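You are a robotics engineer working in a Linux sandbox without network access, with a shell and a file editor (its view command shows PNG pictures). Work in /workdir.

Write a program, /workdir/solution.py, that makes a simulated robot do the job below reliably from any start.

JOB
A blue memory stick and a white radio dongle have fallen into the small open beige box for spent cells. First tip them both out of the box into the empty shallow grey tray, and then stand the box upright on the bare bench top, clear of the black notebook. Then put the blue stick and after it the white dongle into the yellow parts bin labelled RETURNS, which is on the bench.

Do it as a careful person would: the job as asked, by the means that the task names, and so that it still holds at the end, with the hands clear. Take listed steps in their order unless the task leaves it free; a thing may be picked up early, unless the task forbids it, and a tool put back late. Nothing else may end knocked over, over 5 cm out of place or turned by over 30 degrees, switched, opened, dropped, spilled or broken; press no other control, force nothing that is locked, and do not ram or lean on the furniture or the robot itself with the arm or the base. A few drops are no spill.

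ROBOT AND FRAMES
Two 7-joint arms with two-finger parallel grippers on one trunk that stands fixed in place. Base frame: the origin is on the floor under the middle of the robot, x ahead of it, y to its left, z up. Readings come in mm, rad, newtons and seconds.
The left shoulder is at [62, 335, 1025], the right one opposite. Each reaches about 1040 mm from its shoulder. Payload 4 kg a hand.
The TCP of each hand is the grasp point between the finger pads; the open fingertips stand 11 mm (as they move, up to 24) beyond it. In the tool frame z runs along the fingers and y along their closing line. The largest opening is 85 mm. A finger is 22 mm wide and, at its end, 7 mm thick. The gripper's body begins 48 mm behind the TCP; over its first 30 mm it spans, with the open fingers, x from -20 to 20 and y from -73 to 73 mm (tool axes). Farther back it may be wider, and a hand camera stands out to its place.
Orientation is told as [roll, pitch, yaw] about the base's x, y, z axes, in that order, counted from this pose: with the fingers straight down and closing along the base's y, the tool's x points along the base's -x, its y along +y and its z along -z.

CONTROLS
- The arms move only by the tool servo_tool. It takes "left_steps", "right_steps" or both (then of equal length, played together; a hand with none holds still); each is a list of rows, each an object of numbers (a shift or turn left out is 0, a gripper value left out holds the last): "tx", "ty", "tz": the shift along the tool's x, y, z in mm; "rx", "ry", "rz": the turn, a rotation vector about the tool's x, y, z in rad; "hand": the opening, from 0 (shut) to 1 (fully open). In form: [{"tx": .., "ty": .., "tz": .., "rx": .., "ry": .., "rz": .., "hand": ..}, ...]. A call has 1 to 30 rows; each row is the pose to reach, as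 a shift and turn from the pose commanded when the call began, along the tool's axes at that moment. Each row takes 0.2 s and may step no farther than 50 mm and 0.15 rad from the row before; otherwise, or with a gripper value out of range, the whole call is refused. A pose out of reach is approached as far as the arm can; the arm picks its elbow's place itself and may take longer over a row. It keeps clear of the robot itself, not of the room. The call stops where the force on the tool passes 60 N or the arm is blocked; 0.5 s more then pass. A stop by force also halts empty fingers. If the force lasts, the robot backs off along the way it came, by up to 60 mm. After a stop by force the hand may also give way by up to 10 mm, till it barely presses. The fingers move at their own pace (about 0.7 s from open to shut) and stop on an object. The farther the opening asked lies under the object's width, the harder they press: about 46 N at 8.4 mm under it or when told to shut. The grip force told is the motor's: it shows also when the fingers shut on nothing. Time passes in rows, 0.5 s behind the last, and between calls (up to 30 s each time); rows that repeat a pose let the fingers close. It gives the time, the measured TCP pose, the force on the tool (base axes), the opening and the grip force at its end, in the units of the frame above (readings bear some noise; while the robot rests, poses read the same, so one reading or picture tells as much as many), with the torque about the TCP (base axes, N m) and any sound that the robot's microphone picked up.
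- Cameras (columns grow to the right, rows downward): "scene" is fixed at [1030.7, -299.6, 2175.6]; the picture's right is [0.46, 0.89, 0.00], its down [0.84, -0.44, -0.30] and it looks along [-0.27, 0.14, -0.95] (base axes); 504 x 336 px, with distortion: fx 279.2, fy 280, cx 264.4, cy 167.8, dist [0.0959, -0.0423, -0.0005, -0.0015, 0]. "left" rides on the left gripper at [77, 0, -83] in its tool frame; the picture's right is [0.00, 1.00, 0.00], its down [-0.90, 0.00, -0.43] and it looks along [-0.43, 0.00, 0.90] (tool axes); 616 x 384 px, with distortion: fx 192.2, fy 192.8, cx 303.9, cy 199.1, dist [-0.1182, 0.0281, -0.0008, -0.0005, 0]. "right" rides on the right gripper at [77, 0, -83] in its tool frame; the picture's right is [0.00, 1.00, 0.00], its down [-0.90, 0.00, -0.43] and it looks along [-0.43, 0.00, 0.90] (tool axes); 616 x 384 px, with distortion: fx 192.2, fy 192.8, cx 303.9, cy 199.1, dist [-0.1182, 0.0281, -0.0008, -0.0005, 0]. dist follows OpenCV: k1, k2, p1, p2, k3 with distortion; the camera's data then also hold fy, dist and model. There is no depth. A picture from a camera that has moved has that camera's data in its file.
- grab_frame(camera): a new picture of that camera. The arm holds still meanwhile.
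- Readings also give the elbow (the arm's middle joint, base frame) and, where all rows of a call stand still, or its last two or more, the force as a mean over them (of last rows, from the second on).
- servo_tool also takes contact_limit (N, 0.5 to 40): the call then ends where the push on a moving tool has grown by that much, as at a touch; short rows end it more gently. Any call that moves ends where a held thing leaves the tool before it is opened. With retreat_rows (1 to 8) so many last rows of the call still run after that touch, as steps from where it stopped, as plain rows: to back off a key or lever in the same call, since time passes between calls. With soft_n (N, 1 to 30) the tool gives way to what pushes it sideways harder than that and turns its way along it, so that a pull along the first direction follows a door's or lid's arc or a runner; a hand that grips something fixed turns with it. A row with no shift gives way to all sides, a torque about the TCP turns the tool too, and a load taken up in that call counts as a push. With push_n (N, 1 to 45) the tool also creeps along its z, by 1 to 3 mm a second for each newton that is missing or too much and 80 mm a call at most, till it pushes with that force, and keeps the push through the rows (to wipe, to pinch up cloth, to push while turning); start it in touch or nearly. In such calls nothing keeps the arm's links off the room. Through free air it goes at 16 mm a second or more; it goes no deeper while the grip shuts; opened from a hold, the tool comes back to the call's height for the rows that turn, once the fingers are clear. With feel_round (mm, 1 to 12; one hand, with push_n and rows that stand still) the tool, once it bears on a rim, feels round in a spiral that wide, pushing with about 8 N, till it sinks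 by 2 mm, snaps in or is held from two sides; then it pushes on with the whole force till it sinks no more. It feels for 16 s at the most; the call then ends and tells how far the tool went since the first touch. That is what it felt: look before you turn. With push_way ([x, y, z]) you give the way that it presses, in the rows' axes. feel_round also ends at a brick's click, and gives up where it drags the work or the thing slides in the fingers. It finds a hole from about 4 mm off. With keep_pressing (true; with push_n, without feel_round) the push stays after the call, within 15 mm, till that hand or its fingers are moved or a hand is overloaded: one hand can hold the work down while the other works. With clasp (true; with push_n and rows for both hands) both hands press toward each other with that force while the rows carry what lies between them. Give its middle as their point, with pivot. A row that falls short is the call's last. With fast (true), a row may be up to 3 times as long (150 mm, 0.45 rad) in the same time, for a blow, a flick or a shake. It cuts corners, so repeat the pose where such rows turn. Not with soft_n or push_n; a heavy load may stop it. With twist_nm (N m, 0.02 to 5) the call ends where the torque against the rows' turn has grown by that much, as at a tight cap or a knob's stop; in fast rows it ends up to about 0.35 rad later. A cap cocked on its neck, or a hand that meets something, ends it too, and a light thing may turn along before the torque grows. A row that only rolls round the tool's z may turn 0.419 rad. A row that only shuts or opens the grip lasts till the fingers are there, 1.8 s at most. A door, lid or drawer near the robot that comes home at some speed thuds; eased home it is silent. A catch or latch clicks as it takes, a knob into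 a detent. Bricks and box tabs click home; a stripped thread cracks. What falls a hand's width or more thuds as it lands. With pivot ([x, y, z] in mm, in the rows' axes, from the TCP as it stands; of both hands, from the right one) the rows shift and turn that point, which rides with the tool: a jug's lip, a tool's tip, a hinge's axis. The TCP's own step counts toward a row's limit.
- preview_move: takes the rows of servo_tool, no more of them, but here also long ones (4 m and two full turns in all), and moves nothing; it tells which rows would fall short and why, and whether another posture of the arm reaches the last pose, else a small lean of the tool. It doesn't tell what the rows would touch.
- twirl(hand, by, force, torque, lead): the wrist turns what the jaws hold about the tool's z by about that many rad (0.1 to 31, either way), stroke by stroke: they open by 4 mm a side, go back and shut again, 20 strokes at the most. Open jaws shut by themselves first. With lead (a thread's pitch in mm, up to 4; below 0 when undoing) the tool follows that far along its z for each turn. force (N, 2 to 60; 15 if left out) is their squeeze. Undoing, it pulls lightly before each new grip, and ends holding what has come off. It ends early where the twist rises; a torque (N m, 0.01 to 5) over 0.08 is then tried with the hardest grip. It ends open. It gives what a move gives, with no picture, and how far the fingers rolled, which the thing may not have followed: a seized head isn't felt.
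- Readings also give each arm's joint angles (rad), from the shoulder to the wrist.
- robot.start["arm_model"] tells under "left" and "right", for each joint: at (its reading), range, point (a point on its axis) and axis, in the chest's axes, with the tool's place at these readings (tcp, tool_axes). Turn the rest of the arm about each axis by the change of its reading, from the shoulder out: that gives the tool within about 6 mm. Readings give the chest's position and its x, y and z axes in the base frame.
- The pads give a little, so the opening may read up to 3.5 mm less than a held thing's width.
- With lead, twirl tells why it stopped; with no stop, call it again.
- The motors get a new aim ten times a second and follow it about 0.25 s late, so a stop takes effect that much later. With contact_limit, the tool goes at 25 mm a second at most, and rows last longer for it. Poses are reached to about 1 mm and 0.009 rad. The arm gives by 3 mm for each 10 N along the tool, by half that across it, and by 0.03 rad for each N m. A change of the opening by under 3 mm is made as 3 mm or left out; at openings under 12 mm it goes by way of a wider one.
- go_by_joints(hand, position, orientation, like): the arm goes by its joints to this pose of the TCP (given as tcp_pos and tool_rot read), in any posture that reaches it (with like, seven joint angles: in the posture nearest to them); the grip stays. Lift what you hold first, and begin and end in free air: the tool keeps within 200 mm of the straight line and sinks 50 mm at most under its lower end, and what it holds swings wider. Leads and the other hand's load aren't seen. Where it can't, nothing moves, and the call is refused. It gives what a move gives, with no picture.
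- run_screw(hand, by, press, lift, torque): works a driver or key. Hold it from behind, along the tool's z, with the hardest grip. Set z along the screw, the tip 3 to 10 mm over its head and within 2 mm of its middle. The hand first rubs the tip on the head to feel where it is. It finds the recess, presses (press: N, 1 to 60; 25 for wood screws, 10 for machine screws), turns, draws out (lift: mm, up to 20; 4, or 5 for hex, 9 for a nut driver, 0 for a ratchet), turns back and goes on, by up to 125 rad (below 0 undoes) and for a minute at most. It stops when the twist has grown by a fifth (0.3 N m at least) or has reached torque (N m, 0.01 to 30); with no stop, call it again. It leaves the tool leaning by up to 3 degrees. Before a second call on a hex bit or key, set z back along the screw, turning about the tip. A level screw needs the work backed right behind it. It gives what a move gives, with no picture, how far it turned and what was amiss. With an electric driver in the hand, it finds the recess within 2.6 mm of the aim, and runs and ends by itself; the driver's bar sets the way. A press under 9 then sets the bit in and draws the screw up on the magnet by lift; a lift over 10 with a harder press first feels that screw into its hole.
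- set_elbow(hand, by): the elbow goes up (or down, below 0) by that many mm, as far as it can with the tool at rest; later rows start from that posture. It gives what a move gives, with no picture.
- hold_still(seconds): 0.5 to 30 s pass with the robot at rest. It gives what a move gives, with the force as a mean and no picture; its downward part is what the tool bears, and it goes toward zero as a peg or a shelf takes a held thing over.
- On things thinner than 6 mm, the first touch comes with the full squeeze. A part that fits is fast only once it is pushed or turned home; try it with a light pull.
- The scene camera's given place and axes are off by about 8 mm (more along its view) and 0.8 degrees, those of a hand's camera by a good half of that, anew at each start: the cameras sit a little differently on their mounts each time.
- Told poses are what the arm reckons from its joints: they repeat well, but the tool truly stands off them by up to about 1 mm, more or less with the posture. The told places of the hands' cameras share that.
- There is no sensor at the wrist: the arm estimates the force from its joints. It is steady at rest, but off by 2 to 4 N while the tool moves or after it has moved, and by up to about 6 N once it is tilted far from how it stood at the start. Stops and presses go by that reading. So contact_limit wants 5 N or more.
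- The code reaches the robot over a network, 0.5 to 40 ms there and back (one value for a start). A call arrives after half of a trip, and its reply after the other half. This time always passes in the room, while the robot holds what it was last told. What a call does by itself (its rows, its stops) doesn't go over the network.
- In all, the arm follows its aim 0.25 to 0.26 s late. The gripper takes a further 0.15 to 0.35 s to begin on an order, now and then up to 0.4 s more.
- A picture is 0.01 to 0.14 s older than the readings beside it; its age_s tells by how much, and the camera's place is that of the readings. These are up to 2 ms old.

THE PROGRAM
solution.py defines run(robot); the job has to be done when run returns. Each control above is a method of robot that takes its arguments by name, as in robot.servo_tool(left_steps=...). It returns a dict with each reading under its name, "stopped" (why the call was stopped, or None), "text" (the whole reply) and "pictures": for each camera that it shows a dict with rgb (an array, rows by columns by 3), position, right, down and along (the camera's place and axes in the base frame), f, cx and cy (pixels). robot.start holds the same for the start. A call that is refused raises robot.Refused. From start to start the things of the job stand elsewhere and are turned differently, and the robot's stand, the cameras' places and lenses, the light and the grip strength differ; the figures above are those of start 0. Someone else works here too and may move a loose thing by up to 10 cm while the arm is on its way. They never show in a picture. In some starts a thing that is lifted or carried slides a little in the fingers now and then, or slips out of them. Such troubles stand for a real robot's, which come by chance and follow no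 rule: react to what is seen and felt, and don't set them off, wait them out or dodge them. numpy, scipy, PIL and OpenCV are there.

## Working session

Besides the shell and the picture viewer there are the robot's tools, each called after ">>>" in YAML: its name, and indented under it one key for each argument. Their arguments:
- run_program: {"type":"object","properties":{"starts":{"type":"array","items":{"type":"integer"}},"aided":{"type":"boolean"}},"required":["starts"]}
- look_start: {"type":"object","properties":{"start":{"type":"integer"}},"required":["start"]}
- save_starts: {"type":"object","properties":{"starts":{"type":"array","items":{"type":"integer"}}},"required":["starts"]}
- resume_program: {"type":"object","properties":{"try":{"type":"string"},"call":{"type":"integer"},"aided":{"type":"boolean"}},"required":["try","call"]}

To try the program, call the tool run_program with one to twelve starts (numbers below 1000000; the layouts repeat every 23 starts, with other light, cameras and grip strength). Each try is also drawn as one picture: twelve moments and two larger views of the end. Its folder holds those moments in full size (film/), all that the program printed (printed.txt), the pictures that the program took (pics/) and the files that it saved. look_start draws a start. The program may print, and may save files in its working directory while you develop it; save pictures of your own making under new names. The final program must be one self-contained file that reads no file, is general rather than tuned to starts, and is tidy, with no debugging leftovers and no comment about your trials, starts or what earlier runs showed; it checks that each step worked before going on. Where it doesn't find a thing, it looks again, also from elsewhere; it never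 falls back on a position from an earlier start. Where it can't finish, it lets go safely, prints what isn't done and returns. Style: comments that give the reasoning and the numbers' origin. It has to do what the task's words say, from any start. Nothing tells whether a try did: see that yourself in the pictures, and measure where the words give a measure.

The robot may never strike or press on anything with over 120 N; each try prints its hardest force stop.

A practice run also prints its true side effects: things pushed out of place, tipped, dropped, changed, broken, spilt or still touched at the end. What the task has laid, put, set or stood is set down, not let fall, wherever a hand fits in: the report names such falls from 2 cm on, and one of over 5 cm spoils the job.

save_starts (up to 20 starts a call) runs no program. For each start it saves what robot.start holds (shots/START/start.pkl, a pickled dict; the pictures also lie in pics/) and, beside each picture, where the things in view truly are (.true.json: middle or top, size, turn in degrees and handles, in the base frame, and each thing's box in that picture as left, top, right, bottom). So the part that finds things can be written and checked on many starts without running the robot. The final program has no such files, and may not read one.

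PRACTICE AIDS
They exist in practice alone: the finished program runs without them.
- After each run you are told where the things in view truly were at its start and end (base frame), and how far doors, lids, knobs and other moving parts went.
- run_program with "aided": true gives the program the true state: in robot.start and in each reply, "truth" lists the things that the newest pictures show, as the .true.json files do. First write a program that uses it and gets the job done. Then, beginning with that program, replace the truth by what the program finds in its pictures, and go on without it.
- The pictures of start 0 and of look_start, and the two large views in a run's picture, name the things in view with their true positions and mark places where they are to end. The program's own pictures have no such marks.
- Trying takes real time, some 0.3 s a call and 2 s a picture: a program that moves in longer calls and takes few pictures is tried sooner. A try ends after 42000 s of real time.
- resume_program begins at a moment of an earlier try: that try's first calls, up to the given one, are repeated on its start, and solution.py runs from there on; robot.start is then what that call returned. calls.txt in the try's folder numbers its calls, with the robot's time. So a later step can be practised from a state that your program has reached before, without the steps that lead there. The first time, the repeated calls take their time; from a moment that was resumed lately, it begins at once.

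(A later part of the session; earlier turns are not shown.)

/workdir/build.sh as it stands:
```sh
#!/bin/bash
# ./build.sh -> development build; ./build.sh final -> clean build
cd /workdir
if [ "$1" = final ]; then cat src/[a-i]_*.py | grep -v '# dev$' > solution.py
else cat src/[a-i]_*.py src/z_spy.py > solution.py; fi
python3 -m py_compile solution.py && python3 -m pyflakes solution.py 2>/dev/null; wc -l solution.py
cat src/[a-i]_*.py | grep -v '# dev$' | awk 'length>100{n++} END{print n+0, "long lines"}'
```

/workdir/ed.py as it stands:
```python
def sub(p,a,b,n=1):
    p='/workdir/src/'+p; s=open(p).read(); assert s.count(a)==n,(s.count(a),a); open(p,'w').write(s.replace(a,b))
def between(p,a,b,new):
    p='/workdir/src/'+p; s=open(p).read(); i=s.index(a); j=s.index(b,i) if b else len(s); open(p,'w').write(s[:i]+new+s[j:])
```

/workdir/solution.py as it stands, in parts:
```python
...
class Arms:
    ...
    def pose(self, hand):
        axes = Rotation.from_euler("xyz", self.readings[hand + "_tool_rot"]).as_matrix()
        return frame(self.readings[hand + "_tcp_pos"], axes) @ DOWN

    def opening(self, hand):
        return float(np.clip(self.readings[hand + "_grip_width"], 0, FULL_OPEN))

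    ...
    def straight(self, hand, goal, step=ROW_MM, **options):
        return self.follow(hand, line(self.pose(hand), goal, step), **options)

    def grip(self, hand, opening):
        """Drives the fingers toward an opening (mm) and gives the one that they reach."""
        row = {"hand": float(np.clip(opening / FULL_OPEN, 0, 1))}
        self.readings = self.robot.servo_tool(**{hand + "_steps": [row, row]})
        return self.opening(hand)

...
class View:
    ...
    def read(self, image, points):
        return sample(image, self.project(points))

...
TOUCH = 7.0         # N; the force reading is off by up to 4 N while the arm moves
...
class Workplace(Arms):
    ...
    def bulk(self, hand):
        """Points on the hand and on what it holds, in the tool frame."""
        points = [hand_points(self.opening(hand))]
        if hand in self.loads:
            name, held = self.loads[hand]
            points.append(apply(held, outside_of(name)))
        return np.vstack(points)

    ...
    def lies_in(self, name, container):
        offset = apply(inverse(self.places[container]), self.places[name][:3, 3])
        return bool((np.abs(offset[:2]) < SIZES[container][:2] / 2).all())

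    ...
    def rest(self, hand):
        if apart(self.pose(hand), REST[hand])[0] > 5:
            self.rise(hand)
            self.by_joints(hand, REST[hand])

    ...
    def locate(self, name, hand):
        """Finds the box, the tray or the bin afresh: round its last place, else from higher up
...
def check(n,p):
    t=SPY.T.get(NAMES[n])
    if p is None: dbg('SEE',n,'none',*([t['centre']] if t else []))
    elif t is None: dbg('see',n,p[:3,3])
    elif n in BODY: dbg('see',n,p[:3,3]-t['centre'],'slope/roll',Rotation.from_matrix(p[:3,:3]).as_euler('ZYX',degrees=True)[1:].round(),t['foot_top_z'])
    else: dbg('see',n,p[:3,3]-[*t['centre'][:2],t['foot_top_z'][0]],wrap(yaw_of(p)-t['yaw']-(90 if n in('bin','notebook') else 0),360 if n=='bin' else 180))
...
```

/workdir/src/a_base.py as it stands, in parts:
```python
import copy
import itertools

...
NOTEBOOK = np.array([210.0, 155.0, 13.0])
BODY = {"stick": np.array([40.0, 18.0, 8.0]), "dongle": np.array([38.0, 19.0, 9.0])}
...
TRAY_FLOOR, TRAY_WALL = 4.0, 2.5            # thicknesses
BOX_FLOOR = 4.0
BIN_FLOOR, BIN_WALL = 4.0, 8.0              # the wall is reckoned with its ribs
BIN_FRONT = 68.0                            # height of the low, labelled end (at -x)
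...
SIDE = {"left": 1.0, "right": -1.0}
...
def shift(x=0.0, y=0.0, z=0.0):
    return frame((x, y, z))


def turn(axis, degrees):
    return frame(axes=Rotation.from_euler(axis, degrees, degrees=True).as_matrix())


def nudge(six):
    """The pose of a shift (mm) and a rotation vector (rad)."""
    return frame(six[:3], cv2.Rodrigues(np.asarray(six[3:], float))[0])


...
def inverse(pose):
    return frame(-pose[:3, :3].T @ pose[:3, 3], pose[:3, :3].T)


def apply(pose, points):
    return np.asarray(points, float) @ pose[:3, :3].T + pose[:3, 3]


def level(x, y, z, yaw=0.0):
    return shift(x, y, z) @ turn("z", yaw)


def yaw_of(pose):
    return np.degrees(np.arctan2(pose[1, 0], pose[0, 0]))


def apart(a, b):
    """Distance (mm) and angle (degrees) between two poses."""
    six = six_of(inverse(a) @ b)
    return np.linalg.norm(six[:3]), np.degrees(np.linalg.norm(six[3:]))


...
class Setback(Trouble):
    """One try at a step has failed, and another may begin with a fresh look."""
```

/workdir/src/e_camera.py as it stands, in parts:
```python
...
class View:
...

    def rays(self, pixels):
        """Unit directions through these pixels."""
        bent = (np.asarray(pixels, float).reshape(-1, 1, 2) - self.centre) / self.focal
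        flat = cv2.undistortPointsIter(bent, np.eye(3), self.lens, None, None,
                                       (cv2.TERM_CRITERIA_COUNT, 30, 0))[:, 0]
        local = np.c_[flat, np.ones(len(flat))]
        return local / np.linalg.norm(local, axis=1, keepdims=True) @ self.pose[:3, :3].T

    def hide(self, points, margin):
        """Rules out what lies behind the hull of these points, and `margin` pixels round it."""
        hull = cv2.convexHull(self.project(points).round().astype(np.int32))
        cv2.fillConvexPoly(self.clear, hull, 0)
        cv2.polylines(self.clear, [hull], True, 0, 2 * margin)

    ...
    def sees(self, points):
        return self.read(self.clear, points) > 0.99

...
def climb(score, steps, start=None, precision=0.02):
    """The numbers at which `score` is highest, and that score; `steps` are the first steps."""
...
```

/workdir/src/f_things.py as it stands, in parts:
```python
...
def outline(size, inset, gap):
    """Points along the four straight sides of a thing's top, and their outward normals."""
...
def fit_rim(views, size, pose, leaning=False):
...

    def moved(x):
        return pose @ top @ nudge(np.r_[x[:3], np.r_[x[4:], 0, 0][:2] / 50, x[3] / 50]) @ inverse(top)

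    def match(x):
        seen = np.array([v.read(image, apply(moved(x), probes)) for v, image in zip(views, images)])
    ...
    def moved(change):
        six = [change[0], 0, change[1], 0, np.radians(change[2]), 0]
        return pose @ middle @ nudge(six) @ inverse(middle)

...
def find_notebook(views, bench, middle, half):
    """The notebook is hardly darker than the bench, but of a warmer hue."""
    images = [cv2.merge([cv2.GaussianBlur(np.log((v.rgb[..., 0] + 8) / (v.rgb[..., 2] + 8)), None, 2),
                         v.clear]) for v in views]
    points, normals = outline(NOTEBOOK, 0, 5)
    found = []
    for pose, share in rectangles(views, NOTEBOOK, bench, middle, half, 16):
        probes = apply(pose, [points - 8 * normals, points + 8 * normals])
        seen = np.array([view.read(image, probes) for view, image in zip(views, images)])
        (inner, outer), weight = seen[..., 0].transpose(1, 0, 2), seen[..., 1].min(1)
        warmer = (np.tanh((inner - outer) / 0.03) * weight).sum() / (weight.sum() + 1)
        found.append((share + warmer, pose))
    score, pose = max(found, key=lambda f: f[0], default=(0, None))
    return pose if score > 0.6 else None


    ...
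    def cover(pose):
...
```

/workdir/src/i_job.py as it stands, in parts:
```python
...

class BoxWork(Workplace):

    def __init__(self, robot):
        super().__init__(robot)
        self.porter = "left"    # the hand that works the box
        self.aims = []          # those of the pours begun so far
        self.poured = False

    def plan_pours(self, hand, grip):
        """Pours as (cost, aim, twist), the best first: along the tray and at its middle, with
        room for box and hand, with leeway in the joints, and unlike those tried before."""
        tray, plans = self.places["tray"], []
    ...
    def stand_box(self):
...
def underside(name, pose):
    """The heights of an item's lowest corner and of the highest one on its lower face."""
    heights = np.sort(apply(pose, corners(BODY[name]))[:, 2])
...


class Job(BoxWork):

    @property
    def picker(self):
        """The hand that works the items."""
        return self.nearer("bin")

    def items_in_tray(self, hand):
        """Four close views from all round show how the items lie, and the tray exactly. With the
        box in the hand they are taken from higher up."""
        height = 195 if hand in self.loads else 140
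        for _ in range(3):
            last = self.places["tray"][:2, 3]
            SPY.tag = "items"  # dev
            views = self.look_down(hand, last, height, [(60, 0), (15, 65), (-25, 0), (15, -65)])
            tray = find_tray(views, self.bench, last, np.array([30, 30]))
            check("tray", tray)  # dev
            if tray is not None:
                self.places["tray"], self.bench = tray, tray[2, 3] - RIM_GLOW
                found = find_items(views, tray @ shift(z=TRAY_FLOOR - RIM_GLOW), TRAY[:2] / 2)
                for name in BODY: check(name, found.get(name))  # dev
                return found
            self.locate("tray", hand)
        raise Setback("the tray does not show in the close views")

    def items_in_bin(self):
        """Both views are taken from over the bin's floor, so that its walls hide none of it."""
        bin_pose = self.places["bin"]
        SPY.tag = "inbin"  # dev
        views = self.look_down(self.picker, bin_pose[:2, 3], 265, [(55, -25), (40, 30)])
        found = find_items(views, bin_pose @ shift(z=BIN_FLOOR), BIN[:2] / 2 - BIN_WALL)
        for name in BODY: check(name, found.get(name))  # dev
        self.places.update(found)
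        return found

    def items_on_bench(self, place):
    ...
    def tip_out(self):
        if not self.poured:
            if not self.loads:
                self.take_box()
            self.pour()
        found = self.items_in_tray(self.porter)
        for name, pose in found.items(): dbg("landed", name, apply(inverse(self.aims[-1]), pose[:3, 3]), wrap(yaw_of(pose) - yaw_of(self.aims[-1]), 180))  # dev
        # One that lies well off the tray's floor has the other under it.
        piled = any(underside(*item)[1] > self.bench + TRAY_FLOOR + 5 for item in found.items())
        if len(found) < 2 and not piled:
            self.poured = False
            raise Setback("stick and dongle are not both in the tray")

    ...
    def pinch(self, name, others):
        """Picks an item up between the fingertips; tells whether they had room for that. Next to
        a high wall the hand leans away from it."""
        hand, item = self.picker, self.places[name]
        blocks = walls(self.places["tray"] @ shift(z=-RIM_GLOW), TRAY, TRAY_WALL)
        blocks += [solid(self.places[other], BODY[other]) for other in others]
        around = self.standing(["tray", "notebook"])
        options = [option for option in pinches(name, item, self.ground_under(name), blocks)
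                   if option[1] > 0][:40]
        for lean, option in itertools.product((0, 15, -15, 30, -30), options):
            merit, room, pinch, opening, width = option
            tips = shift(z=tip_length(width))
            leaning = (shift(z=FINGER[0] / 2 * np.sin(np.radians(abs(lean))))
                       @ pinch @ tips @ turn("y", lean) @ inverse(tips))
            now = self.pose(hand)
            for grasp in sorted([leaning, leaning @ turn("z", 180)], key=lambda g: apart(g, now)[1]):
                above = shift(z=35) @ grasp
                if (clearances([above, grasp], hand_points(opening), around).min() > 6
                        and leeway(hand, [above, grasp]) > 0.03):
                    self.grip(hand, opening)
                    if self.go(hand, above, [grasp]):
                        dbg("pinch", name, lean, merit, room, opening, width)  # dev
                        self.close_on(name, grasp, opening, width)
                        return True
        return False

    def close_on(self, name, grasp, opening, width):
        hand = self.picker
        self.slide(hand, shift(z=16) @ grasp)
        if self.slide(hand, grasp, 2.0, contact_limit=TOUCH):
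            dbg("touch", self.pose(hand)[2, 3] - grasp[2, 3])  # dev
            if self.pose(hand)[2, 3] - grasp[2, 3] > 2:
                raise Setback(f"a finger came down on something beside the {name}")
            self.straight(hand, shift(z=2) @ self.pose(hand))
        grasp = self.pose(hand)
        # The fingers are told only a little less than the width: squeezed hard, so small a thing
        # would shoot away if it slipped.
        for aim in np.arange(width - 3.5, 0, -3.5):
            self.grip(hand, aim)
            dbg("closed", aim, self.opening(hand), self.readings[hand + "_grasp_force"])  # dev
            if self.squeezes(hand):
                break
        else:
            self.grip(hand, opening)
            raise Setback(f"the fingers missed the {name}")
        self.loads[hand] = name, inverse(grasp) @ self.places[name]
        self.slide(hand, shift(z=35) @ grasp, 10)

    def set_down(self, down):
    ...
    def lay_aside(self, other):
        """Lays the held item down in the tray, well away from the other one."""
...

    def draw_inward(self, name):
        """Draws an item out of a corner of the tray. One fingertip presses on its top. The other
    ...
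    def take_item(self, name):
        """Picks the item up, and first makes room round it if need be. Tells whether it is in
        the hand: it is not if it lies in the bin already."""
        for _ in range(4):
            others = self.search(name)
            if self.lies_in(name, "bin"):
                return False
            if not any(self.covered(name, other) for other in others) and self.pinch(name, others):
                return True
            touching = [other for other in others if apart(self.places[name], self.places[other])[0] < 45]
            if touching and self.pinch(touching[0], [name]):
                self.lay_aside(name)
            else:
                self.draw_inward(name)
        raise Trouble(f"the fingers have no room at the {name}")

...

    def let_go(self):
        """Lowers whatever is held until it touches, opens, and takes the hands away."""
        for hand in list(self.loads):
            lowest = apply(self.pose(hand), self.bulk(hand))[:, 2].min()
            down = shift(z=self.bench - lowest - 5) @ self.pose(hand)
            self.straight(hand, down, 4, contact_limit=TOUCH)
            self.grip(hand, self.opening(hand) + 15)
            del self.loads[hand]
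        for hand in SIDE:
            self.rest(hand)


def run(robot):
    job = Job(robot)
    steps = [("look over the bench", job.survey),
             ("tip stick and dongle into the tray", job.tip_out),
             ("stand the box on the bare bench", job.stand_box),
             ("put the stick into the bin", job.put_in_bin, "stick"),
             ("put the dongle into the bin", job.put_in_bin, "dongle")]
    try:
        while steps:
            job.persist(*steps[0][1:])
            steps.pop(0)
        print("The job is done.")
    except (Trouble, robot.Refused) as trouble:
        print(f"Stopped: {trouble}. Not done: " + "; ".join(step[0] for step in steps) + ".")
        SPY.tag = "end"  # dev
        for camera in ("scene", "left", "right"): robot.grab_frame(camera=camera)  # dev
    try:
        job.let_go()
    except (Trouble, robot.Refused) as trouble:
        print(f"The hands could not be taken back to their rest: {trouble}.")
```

```bash
cd /workdir && python3 - <<'E'
from ed import *
sub('i_job.py','''                for name in BODY: check(name, found.get(name))  # dev
                return found
            self.locate("tray", hand)
        raise Setback("the tray does not show in the close views")
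''','''                for name in BODY: check(name, found.get(name))  # dev
                return self.with_hidden(found)
            self.locate("tray", hand)
        raise Setback("the tray does not show in the close views")

    def with_hidden(self, found):
        """Where one item shows alone, and well off the tray's floor, the other lies under it."""
        if len(found) == 1:
            (name, pose), = found.items()
            other, = BODY.keys() - {name}
            floor = self.bench + TRAY_FLOOR
            if underside(name, pose)[1] > floor + 5 and other not in self.taken:
                found[other] = level(*pose[:2, 3], floor + BODY[other][2] / 2, yaw_of(pose))
        return found
''')
between('i_job.py','        # One that lies well off the tray','            self.poured = False','''        if len(found) < 2:
''')
sub('i_job.py','''class Job(BoxWork):

''','''class Job(BoxWork):
    """The steps of the job. Each looks before it acts and checks afterwards, so that after a
    setback it can simply begin again."""

    def __init__(self, robot):
        super().__init__(robot)
        self.taken = set()      # the items that have been in the fingers

''')
sub('i_job.py','''        self.loads[hand] = name, inverse(grasp) @ self.places[name]
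''','''        self.loads[hand] = name, inverse(grasp) @ self.places[name]
        self.taken.add(name)
''')
sub('i_job.py','''class BoxWork(Workplace):

''','''class BoxWork(Workplace):
    """Taking the box, pouring it out and standing it on the bench."""

''')
sub('i_job.py','''            for grasp in sorted([leaning, leaning @ turn("z", 180)], key=lambda g: apart(g, now)[1]):
''','''            both = leaning, leaning @ turn("z", 180)
            for grasp in sorted(both, key=lambda pose: apart(pose, now)[1]):
''')
sub('i_job.py','''            touching = [other for other in others if apart(self.places[name], self.places[other])[0] < 45]
            if touching and self.pinch(touching[0], [name]):
                self.lay_aside(name)
            else:
                self.draw_inward(name)
''','''            # Within a body's length, the other item may be what bars the fingers.
            near = [other for other in others
                    if apart(self.places[name], self.places[other])[0] < 45]
            if near and self.pinch(near[0], [name]):
                self.lay_aside(name)
            elif self.lies_in(name, "tray"):
                self.draw_inward(name)
''')
between('i_job.py','    def let_go(self','def run(','''    def let_go(self):
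        """Lowers whatever is held until it touches, opens, and takes the hands away. The box is
        stood upright on the bench if that can still be done."""
        if self.loads.get(self.porter, [None])[0] == "box":
            with contextlib.suppress(Trouble, self.robot.Refused):
                self.stand_box()
        for hand in list(self.loads):
            lowest = apply(self.pose(hand), self.bulk(hand))[:, 2].min()
            down = shift(z=self.bench - lowest - 5) @ self.pose(hand)
            self.straight(hand, down, 4, contact_limit=TOUCH)
            self.grip(hand, self.opening(hand) + 15)
            del self.loads[hand]
        for hand in SIDE:
            self.rest(hand)


''')
sub('a_base.py','import copy\n','''"""Tips a memory stick and a dongle out of a box into a tray, stands the box on the bare bench,
and puts first the stick and then the dongle into the yellow parts bin.

The hands' cameras do all the seeing. Each is calibrated against its own gripper, and the things
are found by fitting their known shapes to several views at once. Every move is checked against a
model of the hand and of what stands on the bench, and things are set down by touch.
"""
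import contextlib
import copy
''')
sub('a_base.py','BOX_FLOOR = 4.0\n','')
E
grep -n "BOX_FLOOR" src/*; ./build.sh final; awk 'length>100{print FILENAME": "FNR": "$0}' src/[a-i]*.py | grep -v '# dev$'; python3 -m pyflakes solution.py; python3 - <<'E'
import ast,re
s=open('/workdir/solution.py').read(); t=ast.parse(s)
names=[n.name for n in ast.walk(t) if isinstance(n,ast.FunctionDef)]+[x.id for n in t.body if isinstance(n,ast.Assign) for x in ast.walk(n.targets[0]) if isinstance(x,ast.Name)]
print([n for n in names if len(re.findall(r'\b'+n+r'\b',s))<2])
E
```

```text
1680 solution.py
5 long lines
src/e_camera.py: 88:     return cv2.remap(image, rows, None, cv2.INTER_LINEAR).reshape(pixels.shape[:-1] + image.shape[2:])
src/f_things.py: 76:         return pose @ top @ nudge(np.r_[x[:3], np.r_[x[4:], 0, 0][:2] / 50, x[3] / 50]) @ inverse(top)
src/f_things.py: 130:             ratios.append(np.log((view.read(view.rgb, points) + 8) / (usual + 8))[view.sees(points)])
src/f_things.py: 164:     images = [cv2.merge([cv2.GaussianBlur(np.log((v.rgb[..., 0] + 8) / (v.rgb[..., 2] + 8)), None, 2),
src/f_things.py: 215:         best, _ = climb(lambda x: cover(guess @ level(x[0], x[1], 0, x[2]))[0], [12, 12, 8], None, 0.3)
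['rays']
python3.13: No module named pyflakes
```

```bash
cd /workdir && python3 - <<'E'
from ed import *
between('e_camera.py','    def rays(self','    def hide(self','')
sub('e_camera.py','''    return cv2.remap(image, rows, None, cv2.INTER_LINEAR).reshape(pixels.shape[:-1] + image.shape[2:])
''','''    values = cv2.remap(image, rows, None, cv2.INTER_LINEAR)
    return values.reshape(pixels.shape[:-1] + image.shape[2:])
''')
sub('f_things.py','''        return pose @ top @ nudge(np.r_[x[:3], np.r_[x[4:], 0, 0][:2] / 50, x[3] / 50]) @ inverse(top)
''','''        """x holds three shifts, the yaw and perhaps two leans, the turns as arcs at 50 mm."""
        leans = x[4:] if leaning else np.zeros(2)
        return pose @ top @ nudge(np.r_[x[:3], leans / 50, x[3] / 50]) @ inverse(top)
''')
sub('f_things.py','''            ratios.append(np.log((view.read(view.rgb, points) + 8) / (usual + 8))[view.sees(points)])
''','''            colours = view.read(view.rgb, points)[view.sees(points)]
            ratios.append(np.log((colours + 8) / (usual + 8)))
''')
between('f_things.py','    images = [cv2.merge([cv2.GaussianBlur(np.log((v.rgb[..., 0]','    points, normals = outline(NOTEBOOK','''    warmths = [np.log((view.rgb[..., 0] + 8) / (view.rgb[..., 2] + 8)) for view in views]
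    images = [cv2.merge([cv2.GaussianBlur(warmth, None, 2), view.clear])
              for view, warmth in zip(views, warmths)]
''')
sub('f_things.py','''        best, _ = climb(lambda x: cover(guess @ level(x[0], x[1], 0, x[2]))[0], [12, 12, 8], None, 0.3)
        return guess @ level(best[0], best[1], 0, best[2])
''','''        def moved(x):
            return guess @ level(x[0], x[1], 0, x[2])
        return moved(climb(lambda x: cover(moved(x))[0], [12, 12, 8], precision=0.3)[0])
''')
E
./build.sh
```

```text
1755 solution.py
0 long lines
```

>>> run_program:
  starts: [63,64,65,66,67,68,69,70,71,72,73,74]
  aided: true

```text
start 63: the program ran to its end; ended at 304 s after 165 calls; force stops 0; side effects: none; picture: runs/020_start63/film.png
truly, at the start (base frame, mm): spent cell box middle [480.0, 200.0, 953.0], turned 0.0 degrees; flashed board tray middle [424.0, -144.0, 917.0], turned -55.0 degrees; bench top top [630.0, -90.0, 910.0], turned -90.0 degrees; parts bin middle [482.0, -441.0, 972.0], turned 60.0 degrees; radio dongle middle [476.0, 200.0, 939.0], turned -90.0 degrees; notebook middle [490.0, 210.0, 916.0], turned -90.0 degrees; case lid middle [645.0, -150.0, 945.0], turned -90.0 degrees
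truly, at the end (base frame, mm): spent cell box middle [465.0, 396.0, 940.0], turned -91.0 degrees; flashed board tray middle [424.0, -144.0, 917.0], turned -55.0 degrees; bench top top [630.0, -90.0, 910.0], turned -90.0 degrees; memory stick middle [484.0, -488.0, 918.0], turned -94.0 degrees; parts bin middle [482.0, -441.0, 972.0], turned 60.0 degrees; radio dongle middle [500.0, -412.0, 918.0], turned -144.0 degrees; microfibre cloth middle [563.0, 658.0, 921.0], its own corners [[453.0, 751.0, 922.0], [468.0, 554.0, 921.0], [666.0, 568.0, 921.0], [651.0, 765.0, 921.0]], 100% lying open; soldering iron middle [670.0, -571.0, 949.0], turned -90.0 degrees; iron rest middle [670.0, -588.0, 937.0], turned -90.0 degrees; mug middle [750.0, 590.0, 967.0], turned 110.0 degrees; radio board middle [682.0, 442.0, 918.0], turned -88.0 degrees; iron cord middle [732.0, -506.0, 917.0]; blank board tray middle [710.0, 405.0, 917.0], turned -90.0 degrees; radio board middle [682.0, 368.0, 918.0], turned -93.0 degrees; radio board middle [739.0, 442.0, 918.0], turned -89.0 degrees
truly, parts that move: flash button slides from 0 (shut) to 2 (open) mm: -0 at the start, -0 to -0 on the way, -0 at the end
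The job is done.

start 64: the program ran to its end; ended at 298 s after 164 calls; force stops 0; side effects: none; picture: runs/020_start64/film.png
truly, at the start (base frame, mm): spent cell box middle [480.0, 250.0, 953.0], turned 0.0 degrees; flashed board tray middle [505.0, -68.0, 917.0], turned -46.0 degrees; bench top top [630.0, -40.0, 910.0], turned -90.0 degrees; memory stick middle [478.0, 250.0, 931.0], turned -90.0 degrees; parts bin middle [422.0, -313.0, 972.0], turned -98.0 degrees; radio dongle middle [476.0, 250.0, 939.0], turned -90.0 degrees; notebook middle [490.0, 260.0, 916.0], turned -90.0 degrees; case lid middle [645.0, -100.0, 945.0], turned -90.0 degrees; field case middle [645.0, -100.0, 927.0], turned -90.0 degrees; pen middle [630.0, 80.0, 915.0], turned -78.0 degrees
truly, at the end (base frame, mm): spent cell box middle [484.0, 448.0, 940.0], turned -76.0 degrees; flashed board tray middle [505.0, -68.0, 917.0], turned -46.0 degrees; bench top top [630.0, -40.0, 910.0], turned -90.0 degrees; memory stick middle [419.0, -347.0, 918.0], turned -73.0 degrees; parts bin middle [422.0, -313.0, 972.0], turned -98.0 degrees; radio dongle middle [386.0, -279.0, 918.0], turned 58.0 degrees; microfibre cloth middle [563.0, 708.0, 921.0], its own corners [[453.0, 801.0, 922.0], [468.0, 604.0, 921.0], [666.0, 618.0, 921.0], [651.0, 815.0, 921.0]], 100% lying open; soldering iron middle [670.0, -521.0, 949.0], turned -90.0 degrees; iron rest middle [670.0, -538.0, 937.0], turned -90.0 degrees; radio board middle [682.0, 492.0, 918.0], turned -88.0 degrees; mug middle [750.0, 640.0, 967.0], turned 110.0 degrees; radio board middle [682.0, 418.0, 918.0], turned -93.0 degrees; blank board tray middle [710.0, 455.0, 917.0], turned -90.0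 degrees; radio board middle [739.0, 492.0, 918.0], turned -89.0 degrees; iron cord middle [732.0, -456.0, 917.0]; notebook middle [490.0, 260.0, 916.0], turned -90.0 degrees
truly, parts that move: flash button slides from 0 (shut) to 2 (open) mm: -0 at the start, -0 to -0 on the way, -0 at the end; sweep button slides from 0 (shut) to 2 (open) mm: -0 at the start, -0 to -0 on the way, -0 at the end
The job is done.

start 65: the program ran to its end; ended at 351 s after 187 calls; force stops 0; side effects: none; picture: runs/020_start65/film.png
truly, at the start (base frame, mm): spent cell box middle [530.0, 150.0, 953.0], turned 0.0 degrees; flashed board tray middle [491.0, -142.0, 917.0], turned -76.0 degrees; bench top top [680.0, -140.0, 910.0], turned -90.0 degrees; parts bin middle [474.0, -437.0, 972.0], turned -180.0 degrees; radio dongle middle [526.0, 150.0, 939.0], turned -90.0 degrees; notebook middle [540.0, 160.0, 916.0], turned -90.0 degrees
truly, at the end (base frame, mm): spent cell box middle [504.0, 347.0, 940.0], turned -90.0 degrees; flashed board tray middle [491.0, -142.0, 917.0], turned -76.0 degrees; bench top top [680.0, -140.0, 910.0], turned -90.0 degrees; memory stick middle [445.0, -439.0, 918.0], turned 25.0 degrees; parts bin middle [474.0, -437.0, 972.0], turned 180.0 degrees; radio dongle middle [493.0, -400.0, 918.0], turned 50.0 degrees; microfibre cloth middle [613.0, 608.0, 921.0], its own corners [[503.0, 701.0, 922.0], [518.0, 504.0, 921.0], [716.0, 518.0, 921.0], [701.0, 715.0, 921.0]], 100% lying open; soldering iron middle [720.0, -621.0, 949.0], turned -90.0 degrees; iron rest middle [720.0, -638.0, 937.0], turned -90.0 degrees; iron cord middle [782.0, -556.0, 917.0]; mug middle [800.0, 540.0, 967.0], turned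 110.0 degrees
truly, parts that move: laptop enter key slides from 0 (shut) to 2 (open) mm: -0 at the start, -0 to -0 on the way, -0 at the end; laptop backspace key slides from 0 (shut) to 2 (open) mm: -0 at the start, -0 to -0 on the way, -0 at the end; laptop delete key slides from 0 (shut) to 2 (open) mm: -0 at the start, -0 to -0 on the way, -0 at the end; flash button slides from 0 (shut) to 2 (open) mm: -0 at the start, -0 to -0 on the way, -0 at the end; sweep button slides from 0 (shut) to 2 (open) mm: -0 at the start, -0 to -0 on the way, -0 at the end; analyser switch turns from -12 (shut) to 12 (open) degrees: -12 at the start, -12 to -12 on the way, -12 at the end
The job is done.

start 66: the program ran to its end; ended at 317 s after 167 calls; force stops 0; side effects: none; picture: runs/020_start66/film.png
truly, at the start (base frame, mm): spent cell box middle [530.0, 150.0, 953.0], turned 0.0 degrees; flashed board tray middle [411.0, -16.0, 917.0], turned -92.0 degrees; bench top top [680.0, -140.0, 910.0], turned -90.0 degrees; parts bin middle [477.0, -352.0, 972.0], turned -104.0 degrees; radio dongle middle [526.0, 150.0, 939.0], turned -90.0 degrees; notebook middle [540.0, 160.0, 916.0], turned -90.0 degrees; case lid middle [695.0, -200.0, 945.0], turned -90.0 degrees
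truly, at the end (base frame, mm): spent cell box middle [522.0, 350.0, 940.0], turned -90.0 degrees; flashed board tray middle [411.0, -16.0, 917.0], turned -92.0 degrees; bench top top [680.0, -140.0, 910.0], turned -90.0 degrees; memory stick middle [412.0, -351.0, 918.0], turned 126.0 degrees; parts bin middle [477.0, -352.0, 972.0], turned -104.0 degrees; radio dongle middle [503.0, -330.0, 918.0], turned 142.0 degrees; microfibre cloth middle [613.0, 608.0, 921.0], its own corners [[503.0, 701.0, 922.0], [518.0, 504.0, 921.0], [716.0, 518.0, 921.0], [701.0, 715.0, 921.0]], 100% lying open; soldering iron middle [720.0, -621.0, 949.0], turned -90.0 degrees; iron rest middle [720.0, -638.0, 937.0], turned -90.0 degrees; laptop enter key middle [583.0, 953.0, 948.0], slid to -0.0 (shut 0.0, open 2.0); iron cord middle [782.0, -556.0, 917.0]; laptop backspace key middle [620.0, 951.0, 948.0], slid to -0.0 (shut 0.0, open 2.0); mug middle [800.0, 540.0, 967.0], turned 110.0 degrees
truly, parts that move: laptop enter key slides from 0 (shut) to 2 (open) mm: -0 at the start, -0 to -0 on the way, -0 at the end; laptop backspace key slides from 0 (shut) to 2 (open) mm: -0 at the start, -0 to -0 on the way, -0 at the end; laptop delete key slides from 0 (shut) to 2 (open) mm: -0 at the start, -0 to -0 on the way, -0 at the end; flash button slides from 0 (shut) to 2 (open) mm: -0 at the start, -0 to -0 on the way, -0 at the end
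The job is done.

start 67: the program ran to its end; ended at 306 s after 164 calls; force stops 0; side effects: none; picture: runs/020_start67/film.png
truly, at the start (base frame, mm): spent cell box middle [530.0, 250.0, 953.0], turned 0.0 degrees; flashed board tray middle [554.0, 29.0, 917.0], turned -75.0 degrees; bench top top [680.0, -40.0, 910.0], turned -90.0 degrees; parts bin middle [447.0, -179.0, 972.0], turned 174.0 degrees; radio dongle middle [526.0, 250.0, 939.0], turned -90.0 degrees; notebook middle [540.0, 260.0, 916.0], turned -90.0 degrees; case lid middle [695.0, -100.0, 945.0], turned -90.0 degrees
truly, at the end (base frame, mm): spent cell box middle [515.0, 448.0, 940.0], turned -76.0 degrees; flashed board tray middle [554.0, 29.0, 917.0], turned -75.0 degrees; bench top top [680.0, -40.0, 910.0], turned -90.0 degrees; memory stick middle [433.0, -134.0, 918.0], turned 44.0 degrees; parts bin middle [447.0, -179.0, 972.0], turned 174.0 degrees; radio dongle middle [465.0, -199.0, 918.0], turned -56.0 degrees; microfibre cloth middle [613.0, 708.0, 921.0], its own corners [[503.0, 801.0, 922.0], [518.0, 604.0, 921.0], [716.0, 618.0, 921.0], [701.0, 815.0, 921.0]], 100% lying open; soldering iron middle [720.0, -521.0, 949.0], turned -90.0 degrees; iron rest middle [720.0, -538.0, 937.0], turned -90.0 degrees; radio board middle [732.0, 492.0, 918.0], turned -88.0 degrees; mug middle [800.0, 640.0, 967.0], turned 110.0 degrees; radio board middle [732.0, 418.0, 918.0], turned -93.0 degrees
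truly, parts that move: flash button slides from 0 (shut) to 2 (open) mm: -0 at the start, -0 to -0 on the way, -0 at the end; sweep button slides from 0 (shut) to 2 (open) mm: -0 at the start, -0 to -0 on the way, -0 at the end; analyser switch turns from -12 (shut) to 12 (open) degrees: -12 at the start, -12 to -12 on the way, -12 at the end; start button slides from 0 (shut) to 2 (open) mm: -0 at the start, -0 to -0 on the way, -0 at the end
The job is done.

start 68: the program ran to its end; ended at 319 s after 166 calls; force stops 0; side effects: none; picture: runs/020_start68/film.png
truly, at the start (base frame, mm): spent cell box middle [530.0, 200.0, 953.0], turned 0.0 degrees; flashed board tray middle [489.0, -35.0, 917.0], turned -153.0 degrees; bench top top [680.0, -90.0, 910.0], turned -90.0 degrees; parts bin middle [470.0, -283.0, 972.0], turned -15.0 degrees; radio dongle middle [526.0, 200.0, 939.0], turned -90.0 degrees; notebook middle [540.0, 210.0, 916.0], turned -90.0 degrees; case lid middle [695.0, -150.0, 945.0], turned -90.0 degrees
truly, at the end (base frame, mm): spent cell box middle [498.0, 397.0, 940.0], turned -90.0 degrees; flashed board tray middle [489.0, -35.0, 917.0], turned -153.0 degrees; bench top top [680.0, -90.0, 910.0], turned -90.0 degrees; memory stick middle [500.0, -245.0, 918.0], turned -65.0 degrees; parts bin middle [470.0, -283.0, 972.0], turned -15.0 degrees; radio dongle middle [445.0, -301.0, 918.0], turned -65.0 degrees; microfibre cloth middle [613.0, 658.0, 921.0], its own corners [[503.0, 751.0, 922.0], [518.0, 554.0, 921.0], [716.0, 568.0, 921.0], [701.0, 765.0, 921.0]], 100% lying open; soldering iron middle [720.0, -571.0, 949.0], turned -90.0 degrees; iron rest middle [720.0, -588.0, 937.0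], turned -90.0 degrees; mug middle [800.0, 590.0, 967.0], turned 110.0 degrees; radio board middle [732.0, 442.0, 918.0], turned -88.0 degrees
truly, parts that move: flash button slides from 0 (shut) to 2 (open) mm: -0 at the start, -0 to -0 on the way, -0 at the end; sweep button slides from 0 (shut) to 2 (open) mm: -0 at the start, -0 to -0 on the way, -0 at the end; analyser switch turns from -12 (shut) to 12 (open) degrees: -12 at the start, -12 to -12 on the way, -12 at the end
The job is done.

start 69: the program ran to its end; ended at 293 s after 165 calls; force stops 0; side effects: none; picture: runs/020_start69/film.png
truly, at the start (base frame, mm): spent cell box middle [580.0, 200.0, 953.0], turned 0.0 degrees; flashed board tray middle [615.0, 14.0, 917.0], turned -58.0 degrees; bench top top [730.0, -90.0, 910.0], turned -90.0 degrees; parts bin middle [545.0, -317.0, 972.0], turned -179.0 degrees; radio dongle middle [576.0, 200.0, 939.0], turned -90.0 degrees; notebook middle [590.0, 210.0, 916.0], turned -90.0 degrees
truly, at the end (base frame, mm): spent cell box middle [602.0, 414.0, 940.0], turned 31.0 degrees; flashed board tray middle [615.0, 14.0, 917.0], turned -58.0 degrees; bench top top [730.0, -90.0, 910.0], turned -90.0 degrees; memory stick middle [571.0, -337.0, 918.0], turned -114.0 degrees; parts bin middle [545.0, -317.0, 972.0], turned -179.0 degrees; radio dongle middle [525.0, -254.0, 918.0], turned -130.0 degrees; microfibre cloth middle [663.0, 658.0, 921.0], its own corners [[553.0, 751.0, 922.0], [568.0, 554.0, 921.0], [766.0, 568.0, 921.0], [751.0, 765.0, 921.0]], 100% lying open; soldering iron middle [770.0, -571.0, 949.0], turned -90.0 degrees; iron rest middle [770.0, -588.0, 937.0], turned -90.0 degrees
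truly, parts that move: flash button slides from 0 (shut) to 2 (open) mm: -0 at the start, -0 to -0 on the way, -0 at the end; start button slides from 0 (shut) to 2 (open) mm: -0 at the start, -0 to -0 on the way, -0 at the end; sweep button slides from 0 (shut) to 2 (open) mm: -0 at the start, -0 to -0 on the way, -0 at the end; analyser switch turns from -12 (shut) to 12 (open) degrees: -12 at the start, -12 to -12 on the way, -12 at the end
The job is done.

start 70: the program ran to its end; ended at 305 s after 163 calls; force stops 0; side effects: none; picture: runs/020_start70/film.png
truly, at the start (base frame, mm): spent cell box middle [580.0, 250.0, 953.0], turned 0.0 degrees; flashed board tray middle [519.0, 90.0, 917.0], turned -13.0 degrees; bench top top [730.0, -40.0, 910.0], turned -90.0 degrees; parts bin middle [493.0, -298.0, 972.0], turned -170.0 degrees; radio dongle middle [576.0, 250.0, 939.0], turned -90.0 degrees; notebook middle [590.0, 260.0, 916.0], turned -90.0 degrees
truly, at the end (base frame, mm): spent cell box middle [566.0, 446.0, 940.0], turned -74.0 degrees; flashed board tray middle [519.0, 90.0, 917.0], turned -13.0 degrees; bench top top [730.0, -40.0, 910.0], turned -90.0 degrees; memory stick middle [475.0, -298.0, 918.0], turned 60.0 degrees; parts bin middle [493.0, -298.0, 972.0], turned -170.0 degrees; radio dongle middle [501.0, -232.0, 918.0], turned -39.0 degrees; microfibre cloth middle [663.0, 708.0, 921.0], its own corners [[553.0, 801.0, 922.0], [568.0, 604.0, 921.0], [766.0, 618.0, 921.0], [751.0, 815.0, 921.0]], 100% lying open; soldering iron middle [770.0, -521.0, 949.0], turned -90.0 degrees; iron rest middle [770.0, -538.0, 937.0], turned -90.0 degrees
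truly, parts that move: flash button slides from 0 (shut) to 2 (open) mm: -0 at the start, -0 to -0 on the way, -0 at the end; sweep button slides from 0 (shut) to 2 (open) mm: -0 at the start, -0 to -0 on the way, -0 at the end; start button slides from 0 (shut) to 2 (open) mm: -0 at the start, -0 to -0 on the way, -0 at the end; analyser switch turns from -12 (shut) to 12 (open) degrees: -12 at the start, -12 to -12 on the way, -12 at the end
The job is done.

start 71: the program ran to its end; ended at 156 s after 94 calls; force stops 0; side effects: none; picture: runs/020_start71/film.png
truly, at the start (base frame, mm): spent cell box middle [530.0, 150.0, 953.0], turned 0.0 degrees; flashed board tray middle [560.0, -24.0, 917.0], turned 140.0 degrees; bench top top [680.0, -140.0, 910.0], turned -90.0 degrees; parts bin middle [553.0, -261.0, 972.0], turned 3.0 degrees; radio dongle middle [526.0, 150.0, 939.0], turned -90.0 degrees; notebook middle [540.0, 160.0, 916.0], turned -90.0 degrees
truly, at the end (base frame, mm): spent cell box middle [561.0, 364.0, 940.0], turned 30.0 degrees; flashed board tray middle [560.0, -24.0, 917.0], turned 140.0 degrees; bench top top [680.0, -140.0, 910.0], turned -90.0 degrees; memory stick middle [580.0, 375.0, 918.0], turned -60.0 degrees; parts bin middle [553.0, -261.0, 972.0], turned 3.0 degrees; radio dongle middle [581.0, 375.0, 926.0], turned -60.0 degrees; microfibre cloth middle [613.0, 608.0, 921.0], its own corners [[503.0, 701.0, 922.0], [518.0, 504.0, 921.0], [716.0, 518.0, 921.0], [701.0, 715.0, 921.0]], 100% lying open; soldering iron middle [720.0, -621.0, 949.0], turned -90.0 degrees; iron rest middle [720.0, -638.0, 937.0], turned -90.0 degrees; iron cord middle [782.0, -556.0, 917.0]; mug middle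 [800.0, 540.0, 967.0], turned 110.0 degrees
truly, parts that move: laptop enter key slides from 0 (shut) to 2 (open) mm: -0 at the start, -0 to -0 on the way, -0 at the end; laptop backspace key slides from 0 (shut) to 2 (open) mm: -0 at the start, -0 to -0 on the way, -0 at the end; laptop delete key slides from 0 (shut) to 2 (open) mm: -0 at the start, -0 to -0 on the way, -0 at the end; flash button slides from 0 (shut) to 2 (open) mm: -0 at the start, -0 to -0 on the way, -0 at the end; sweep button slides from 0 (shut) to 2 (open) mm: -0 at the start, -0 to -0 on the way, -0 at the end; analyser switch turns from -12 (shut) to 12 (open) degrees: -12 at the start, -12 to -12 on the way, -12 at the end; start button slides from 0 (shut) to 2 (open) mm: -0 at the start, -0 to -0 on the way, -0 at the end; mode dial turns from -55 (shut) to 55 (open) degrees: -55 at the start, -55 to -55 on the way, -55 at the end
Stopped: I can't find the tray. Not done: tip stick and dongle into the tray; stand the box on the bare bench; put the stick into the bin; put the dongle into the bin.

start 72: the program ran to its end; ended at 269 s after 146 calls; force stops 0; side effects: none; picture: runs/020_start72/film.png
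truly, at the start (base frame, mm): spent cell box middle [480.0, 200.0, 953.0], turned 0.0 degrees; flashed board tray middle [398.0, 31.0, 917.0], turned 20.0 degrees; bench top top [630.0, -90.0, 910.0], turned -90.0 degrees; parts bin middle [428.0, -172.0, 972.0], turned 60.0 degrees; radio dongle middle [476.0, 200.0, 939.0], turned -90.0 degrees; notebook middle [490.0, 210.0, 916.0], turned -90.0 degrees; case lid middle [645.0, -150.0, 945.0], turned -90.0 degrees; field case middle [645.0, -150.0, 927.0], turned -90.0 degrees; pen middle [630.0, 30.0, 915.0], turned -78.0 degrees; battery lead middle [685.0, 6.0, 934.0]; antenna middle [769.0, -73.0, 1042.0], turned -84.0 degrees
truly, at the end (base frame, mm): spent cell box middle [503.0, 396.0, 940.0], turned 30.0 degrees; flashed board tray middle [398.0, 31.0, 917.0], turned 20.0 degrees; bench top top [630.0, -90.0, 910.0], turned -90.0 degrees; parts bin middle [428.0, -172.0, 973.0], turned 60.0 degrees; radio dongle middle [390.0, 4.0, 918.0], turned 84.0 degrees; microfibre cloth middle [563.0, 658.0, 921.0], its own corners [[453.0, 751.0, 922.0], [468.0, 554.0, 921.0], [666.0, 568.0, 921.0], [651.0, 765.0, 921.0]], 100% lying open; soldering iron middle [670.0, -571.0, 949.0], turned -90.0 degrees; iron rest middle [670.0, -588.0, 937.0], turned -90.0 degrees; mug middle [750.0, 590.0, 967.0], turned 110.0 degrees; radio board middle [682.0, 442.0, 918.0], turned -88.0 degrees; iron cord middle [732.0, -506.0, 917.0]; blank board tray middle [710.0, 405.0, 917.0], turned -90.0 degrees; radio board middle [682.0, 368.0, 918.0], turned -93.0 degrees; radio board middle [739.0, 442.0, 918.0], turned -89.0 degrees
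truly, parts that move: flash button slides from 0 (shut) to 2 (open) mm: -0 at the start, -0 to -0 on the way, -0 at the end; start button slides from 0 (shut) to 2 (open) mm: -0 at the start, -0 to -0 on the way, -0 at the end
Setback: the stick slipped out of the fingers.
Setback: the right arm fell short of its aim.
Stopped: the right hand can't rise. Not done: put the stick into the bin; put the dongle into the bin.

start 73: the program ran to its end; ended at 306 s after 165 calls; force stops 0; side effects: none; picture: runs/020_start73/film.png
truly, at the start (base frame, mm): spent cell box middle [530.0, 250.0, 953.0], turned 0.0 degrees; flashed board tray middle [530.0, 83.0, 917.0], turned -98.0 degrees; bench top top [680.0, -40.0, 910.0], turned -90.0 degrees; parts bin middle [489.0, -125.0, 972.0], turned -113.0 degrees; radio dongle middle [526.0, 250.0, 939.0], turned -90.0 degrees; notebook middle [540.0, 260.0, 916.0], turned -90.0 degrees; case lid middle [695.0, -100.0, 945.0], turned -90.0 degrees; field case middle [695.0, -100.0, 927.0], turned -90.0 degrees
truly, at the end (base frame, mm): spent cell box middle [535.0, 448.0, 940.0], turned -76.0 degrees; flashed board tray middle [530.0, 84.0, 917.0], turned -99.0 degrees; bench top top [680.0, -40.0, 910.0], turned -90.0 degrees; memory stick middle [446.0, -127.0, 918.0], turned -163.0 degrees; parts bin middle [489.0, -125.0, 972.0], turned -113.0 degrees; radio dongle middle [504.0, -152.0, 918.0], turned 17.0 degrees; microfibre cloth middle [613.0, 708.0, 921.0], its own corners [[503.0, 801.0, 922.0], [518.0, 604.0, 921.0], [716.0, 618.0, 921.0], [701.0, 815.0, 921.0]], 100% lying open; soldering iron middle [720.0, -521.0, 949.0], turned -90.0 degrees; iron rest middle [720.0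, -538.0, 937.0], turned -90.0 degrees; radio board middle [732.0, 492.0, 918.0], turned -88.0 degrees; mug middle [800.0, 640.0, 967.0], turned 110.0 degrees; radio board middle [732.0, 418.0, 918.0], turned -93.0 degrees
truly, parts that move: flash button slides from 0 (shut) to 2 (open) mm: -0 at the start, -0 to -0 on the way, -0 at the end; sweep button slides from 0 (shut) to 2 (open) mm: -0 at the start, -0 to -0 on the way, -0 at the end; start button slides from 0 (shut) to 2 (open) mm: -0 at the start, -0 to -0 on the way, -0 at the end; analyser switch turns from -12 (shut) to 12 (open) degrees: -12 at the start, -12 to -12 on the way, -12 at the end
The job is done.

start 74: the program ran to its end; ended at 314 s after 175 calls; force stops 0; side effects: none; picture: runs/020_start74/film.png
truly, at the start (base frame, mm): spent cell box middle [530.0, 200.0, 953.0], turned 0.0 degrees; flashed board tray middle [578.0, -31.0, 917.0], turned -14.0 degrees; bench top top [680.0, -90.0, 910.0], turned -90.0 degrees; parts bin middle [460.0, -375.0, 972.0], turned 26.0 degrees; radio dongle middle [526.0, 200.0, 939.0], turned -90.0 degrees; notebook middle [540.0, 210.0, 916.0], turned -90.0 degrees
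truly, at the end (base frame, mm): spent cell box middle [534.0, 392.0, 940.0], turned -77.0 degrees; flashed board tray middle [578.0, -31.0, 917.0], turned -14.0 degrees; bench top top [680.0, -90.0, 910.0], turned -90.0 degrees; memory stick middle [477.0, -294.0, 918.0], turned 30.0 degrees; parts bin middle [460.0, -375.0, 972.0], turned 26.0 degrees; radio dongle middle [488.0, -387.0, 918.0], turned -104.0 degrees; microfibre cloth middle [613.0, 658.0, 921.0], its own corners [[503.0, 751.0, 922.0], [518.0, 554.0, 921.0], [716.0, 568.0, 921.0], [701.0, 765.0, 921.0]], 100% lying open; soldering iron middle [720.0, -571.0, 949.0], turned -90.0 degrees; iron rest middle [720.0, -588.0, 937.0], turned -90.0 degrees; mug middle [800.0, 590.0, 967.0], turned 110.0 degrees; radio board middle [732.0, 442.0, 918.0], turned -88.0 degrees
truly, parts that move: flash button slides from 0 (shut) to 2 (open) mm: -0 at the start, -0 to -0 on the way, -0 at the end; sweep button slides from 0 (shut) to 2 (open) mm: -0 at the start, -0 to -0 on the way, -0 at the end; analyser switch turns from -12 (shut) to 12 (open) degrees: -12 at the start, -12 to -12 on the way, -12 at the end; start button slides from 0 (shut) to 2 (open) mm: -0 at the start, -0 to -0 on the way, -0 at the end
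Setback: the stick slipped out of the fingers.
The job is done.
```

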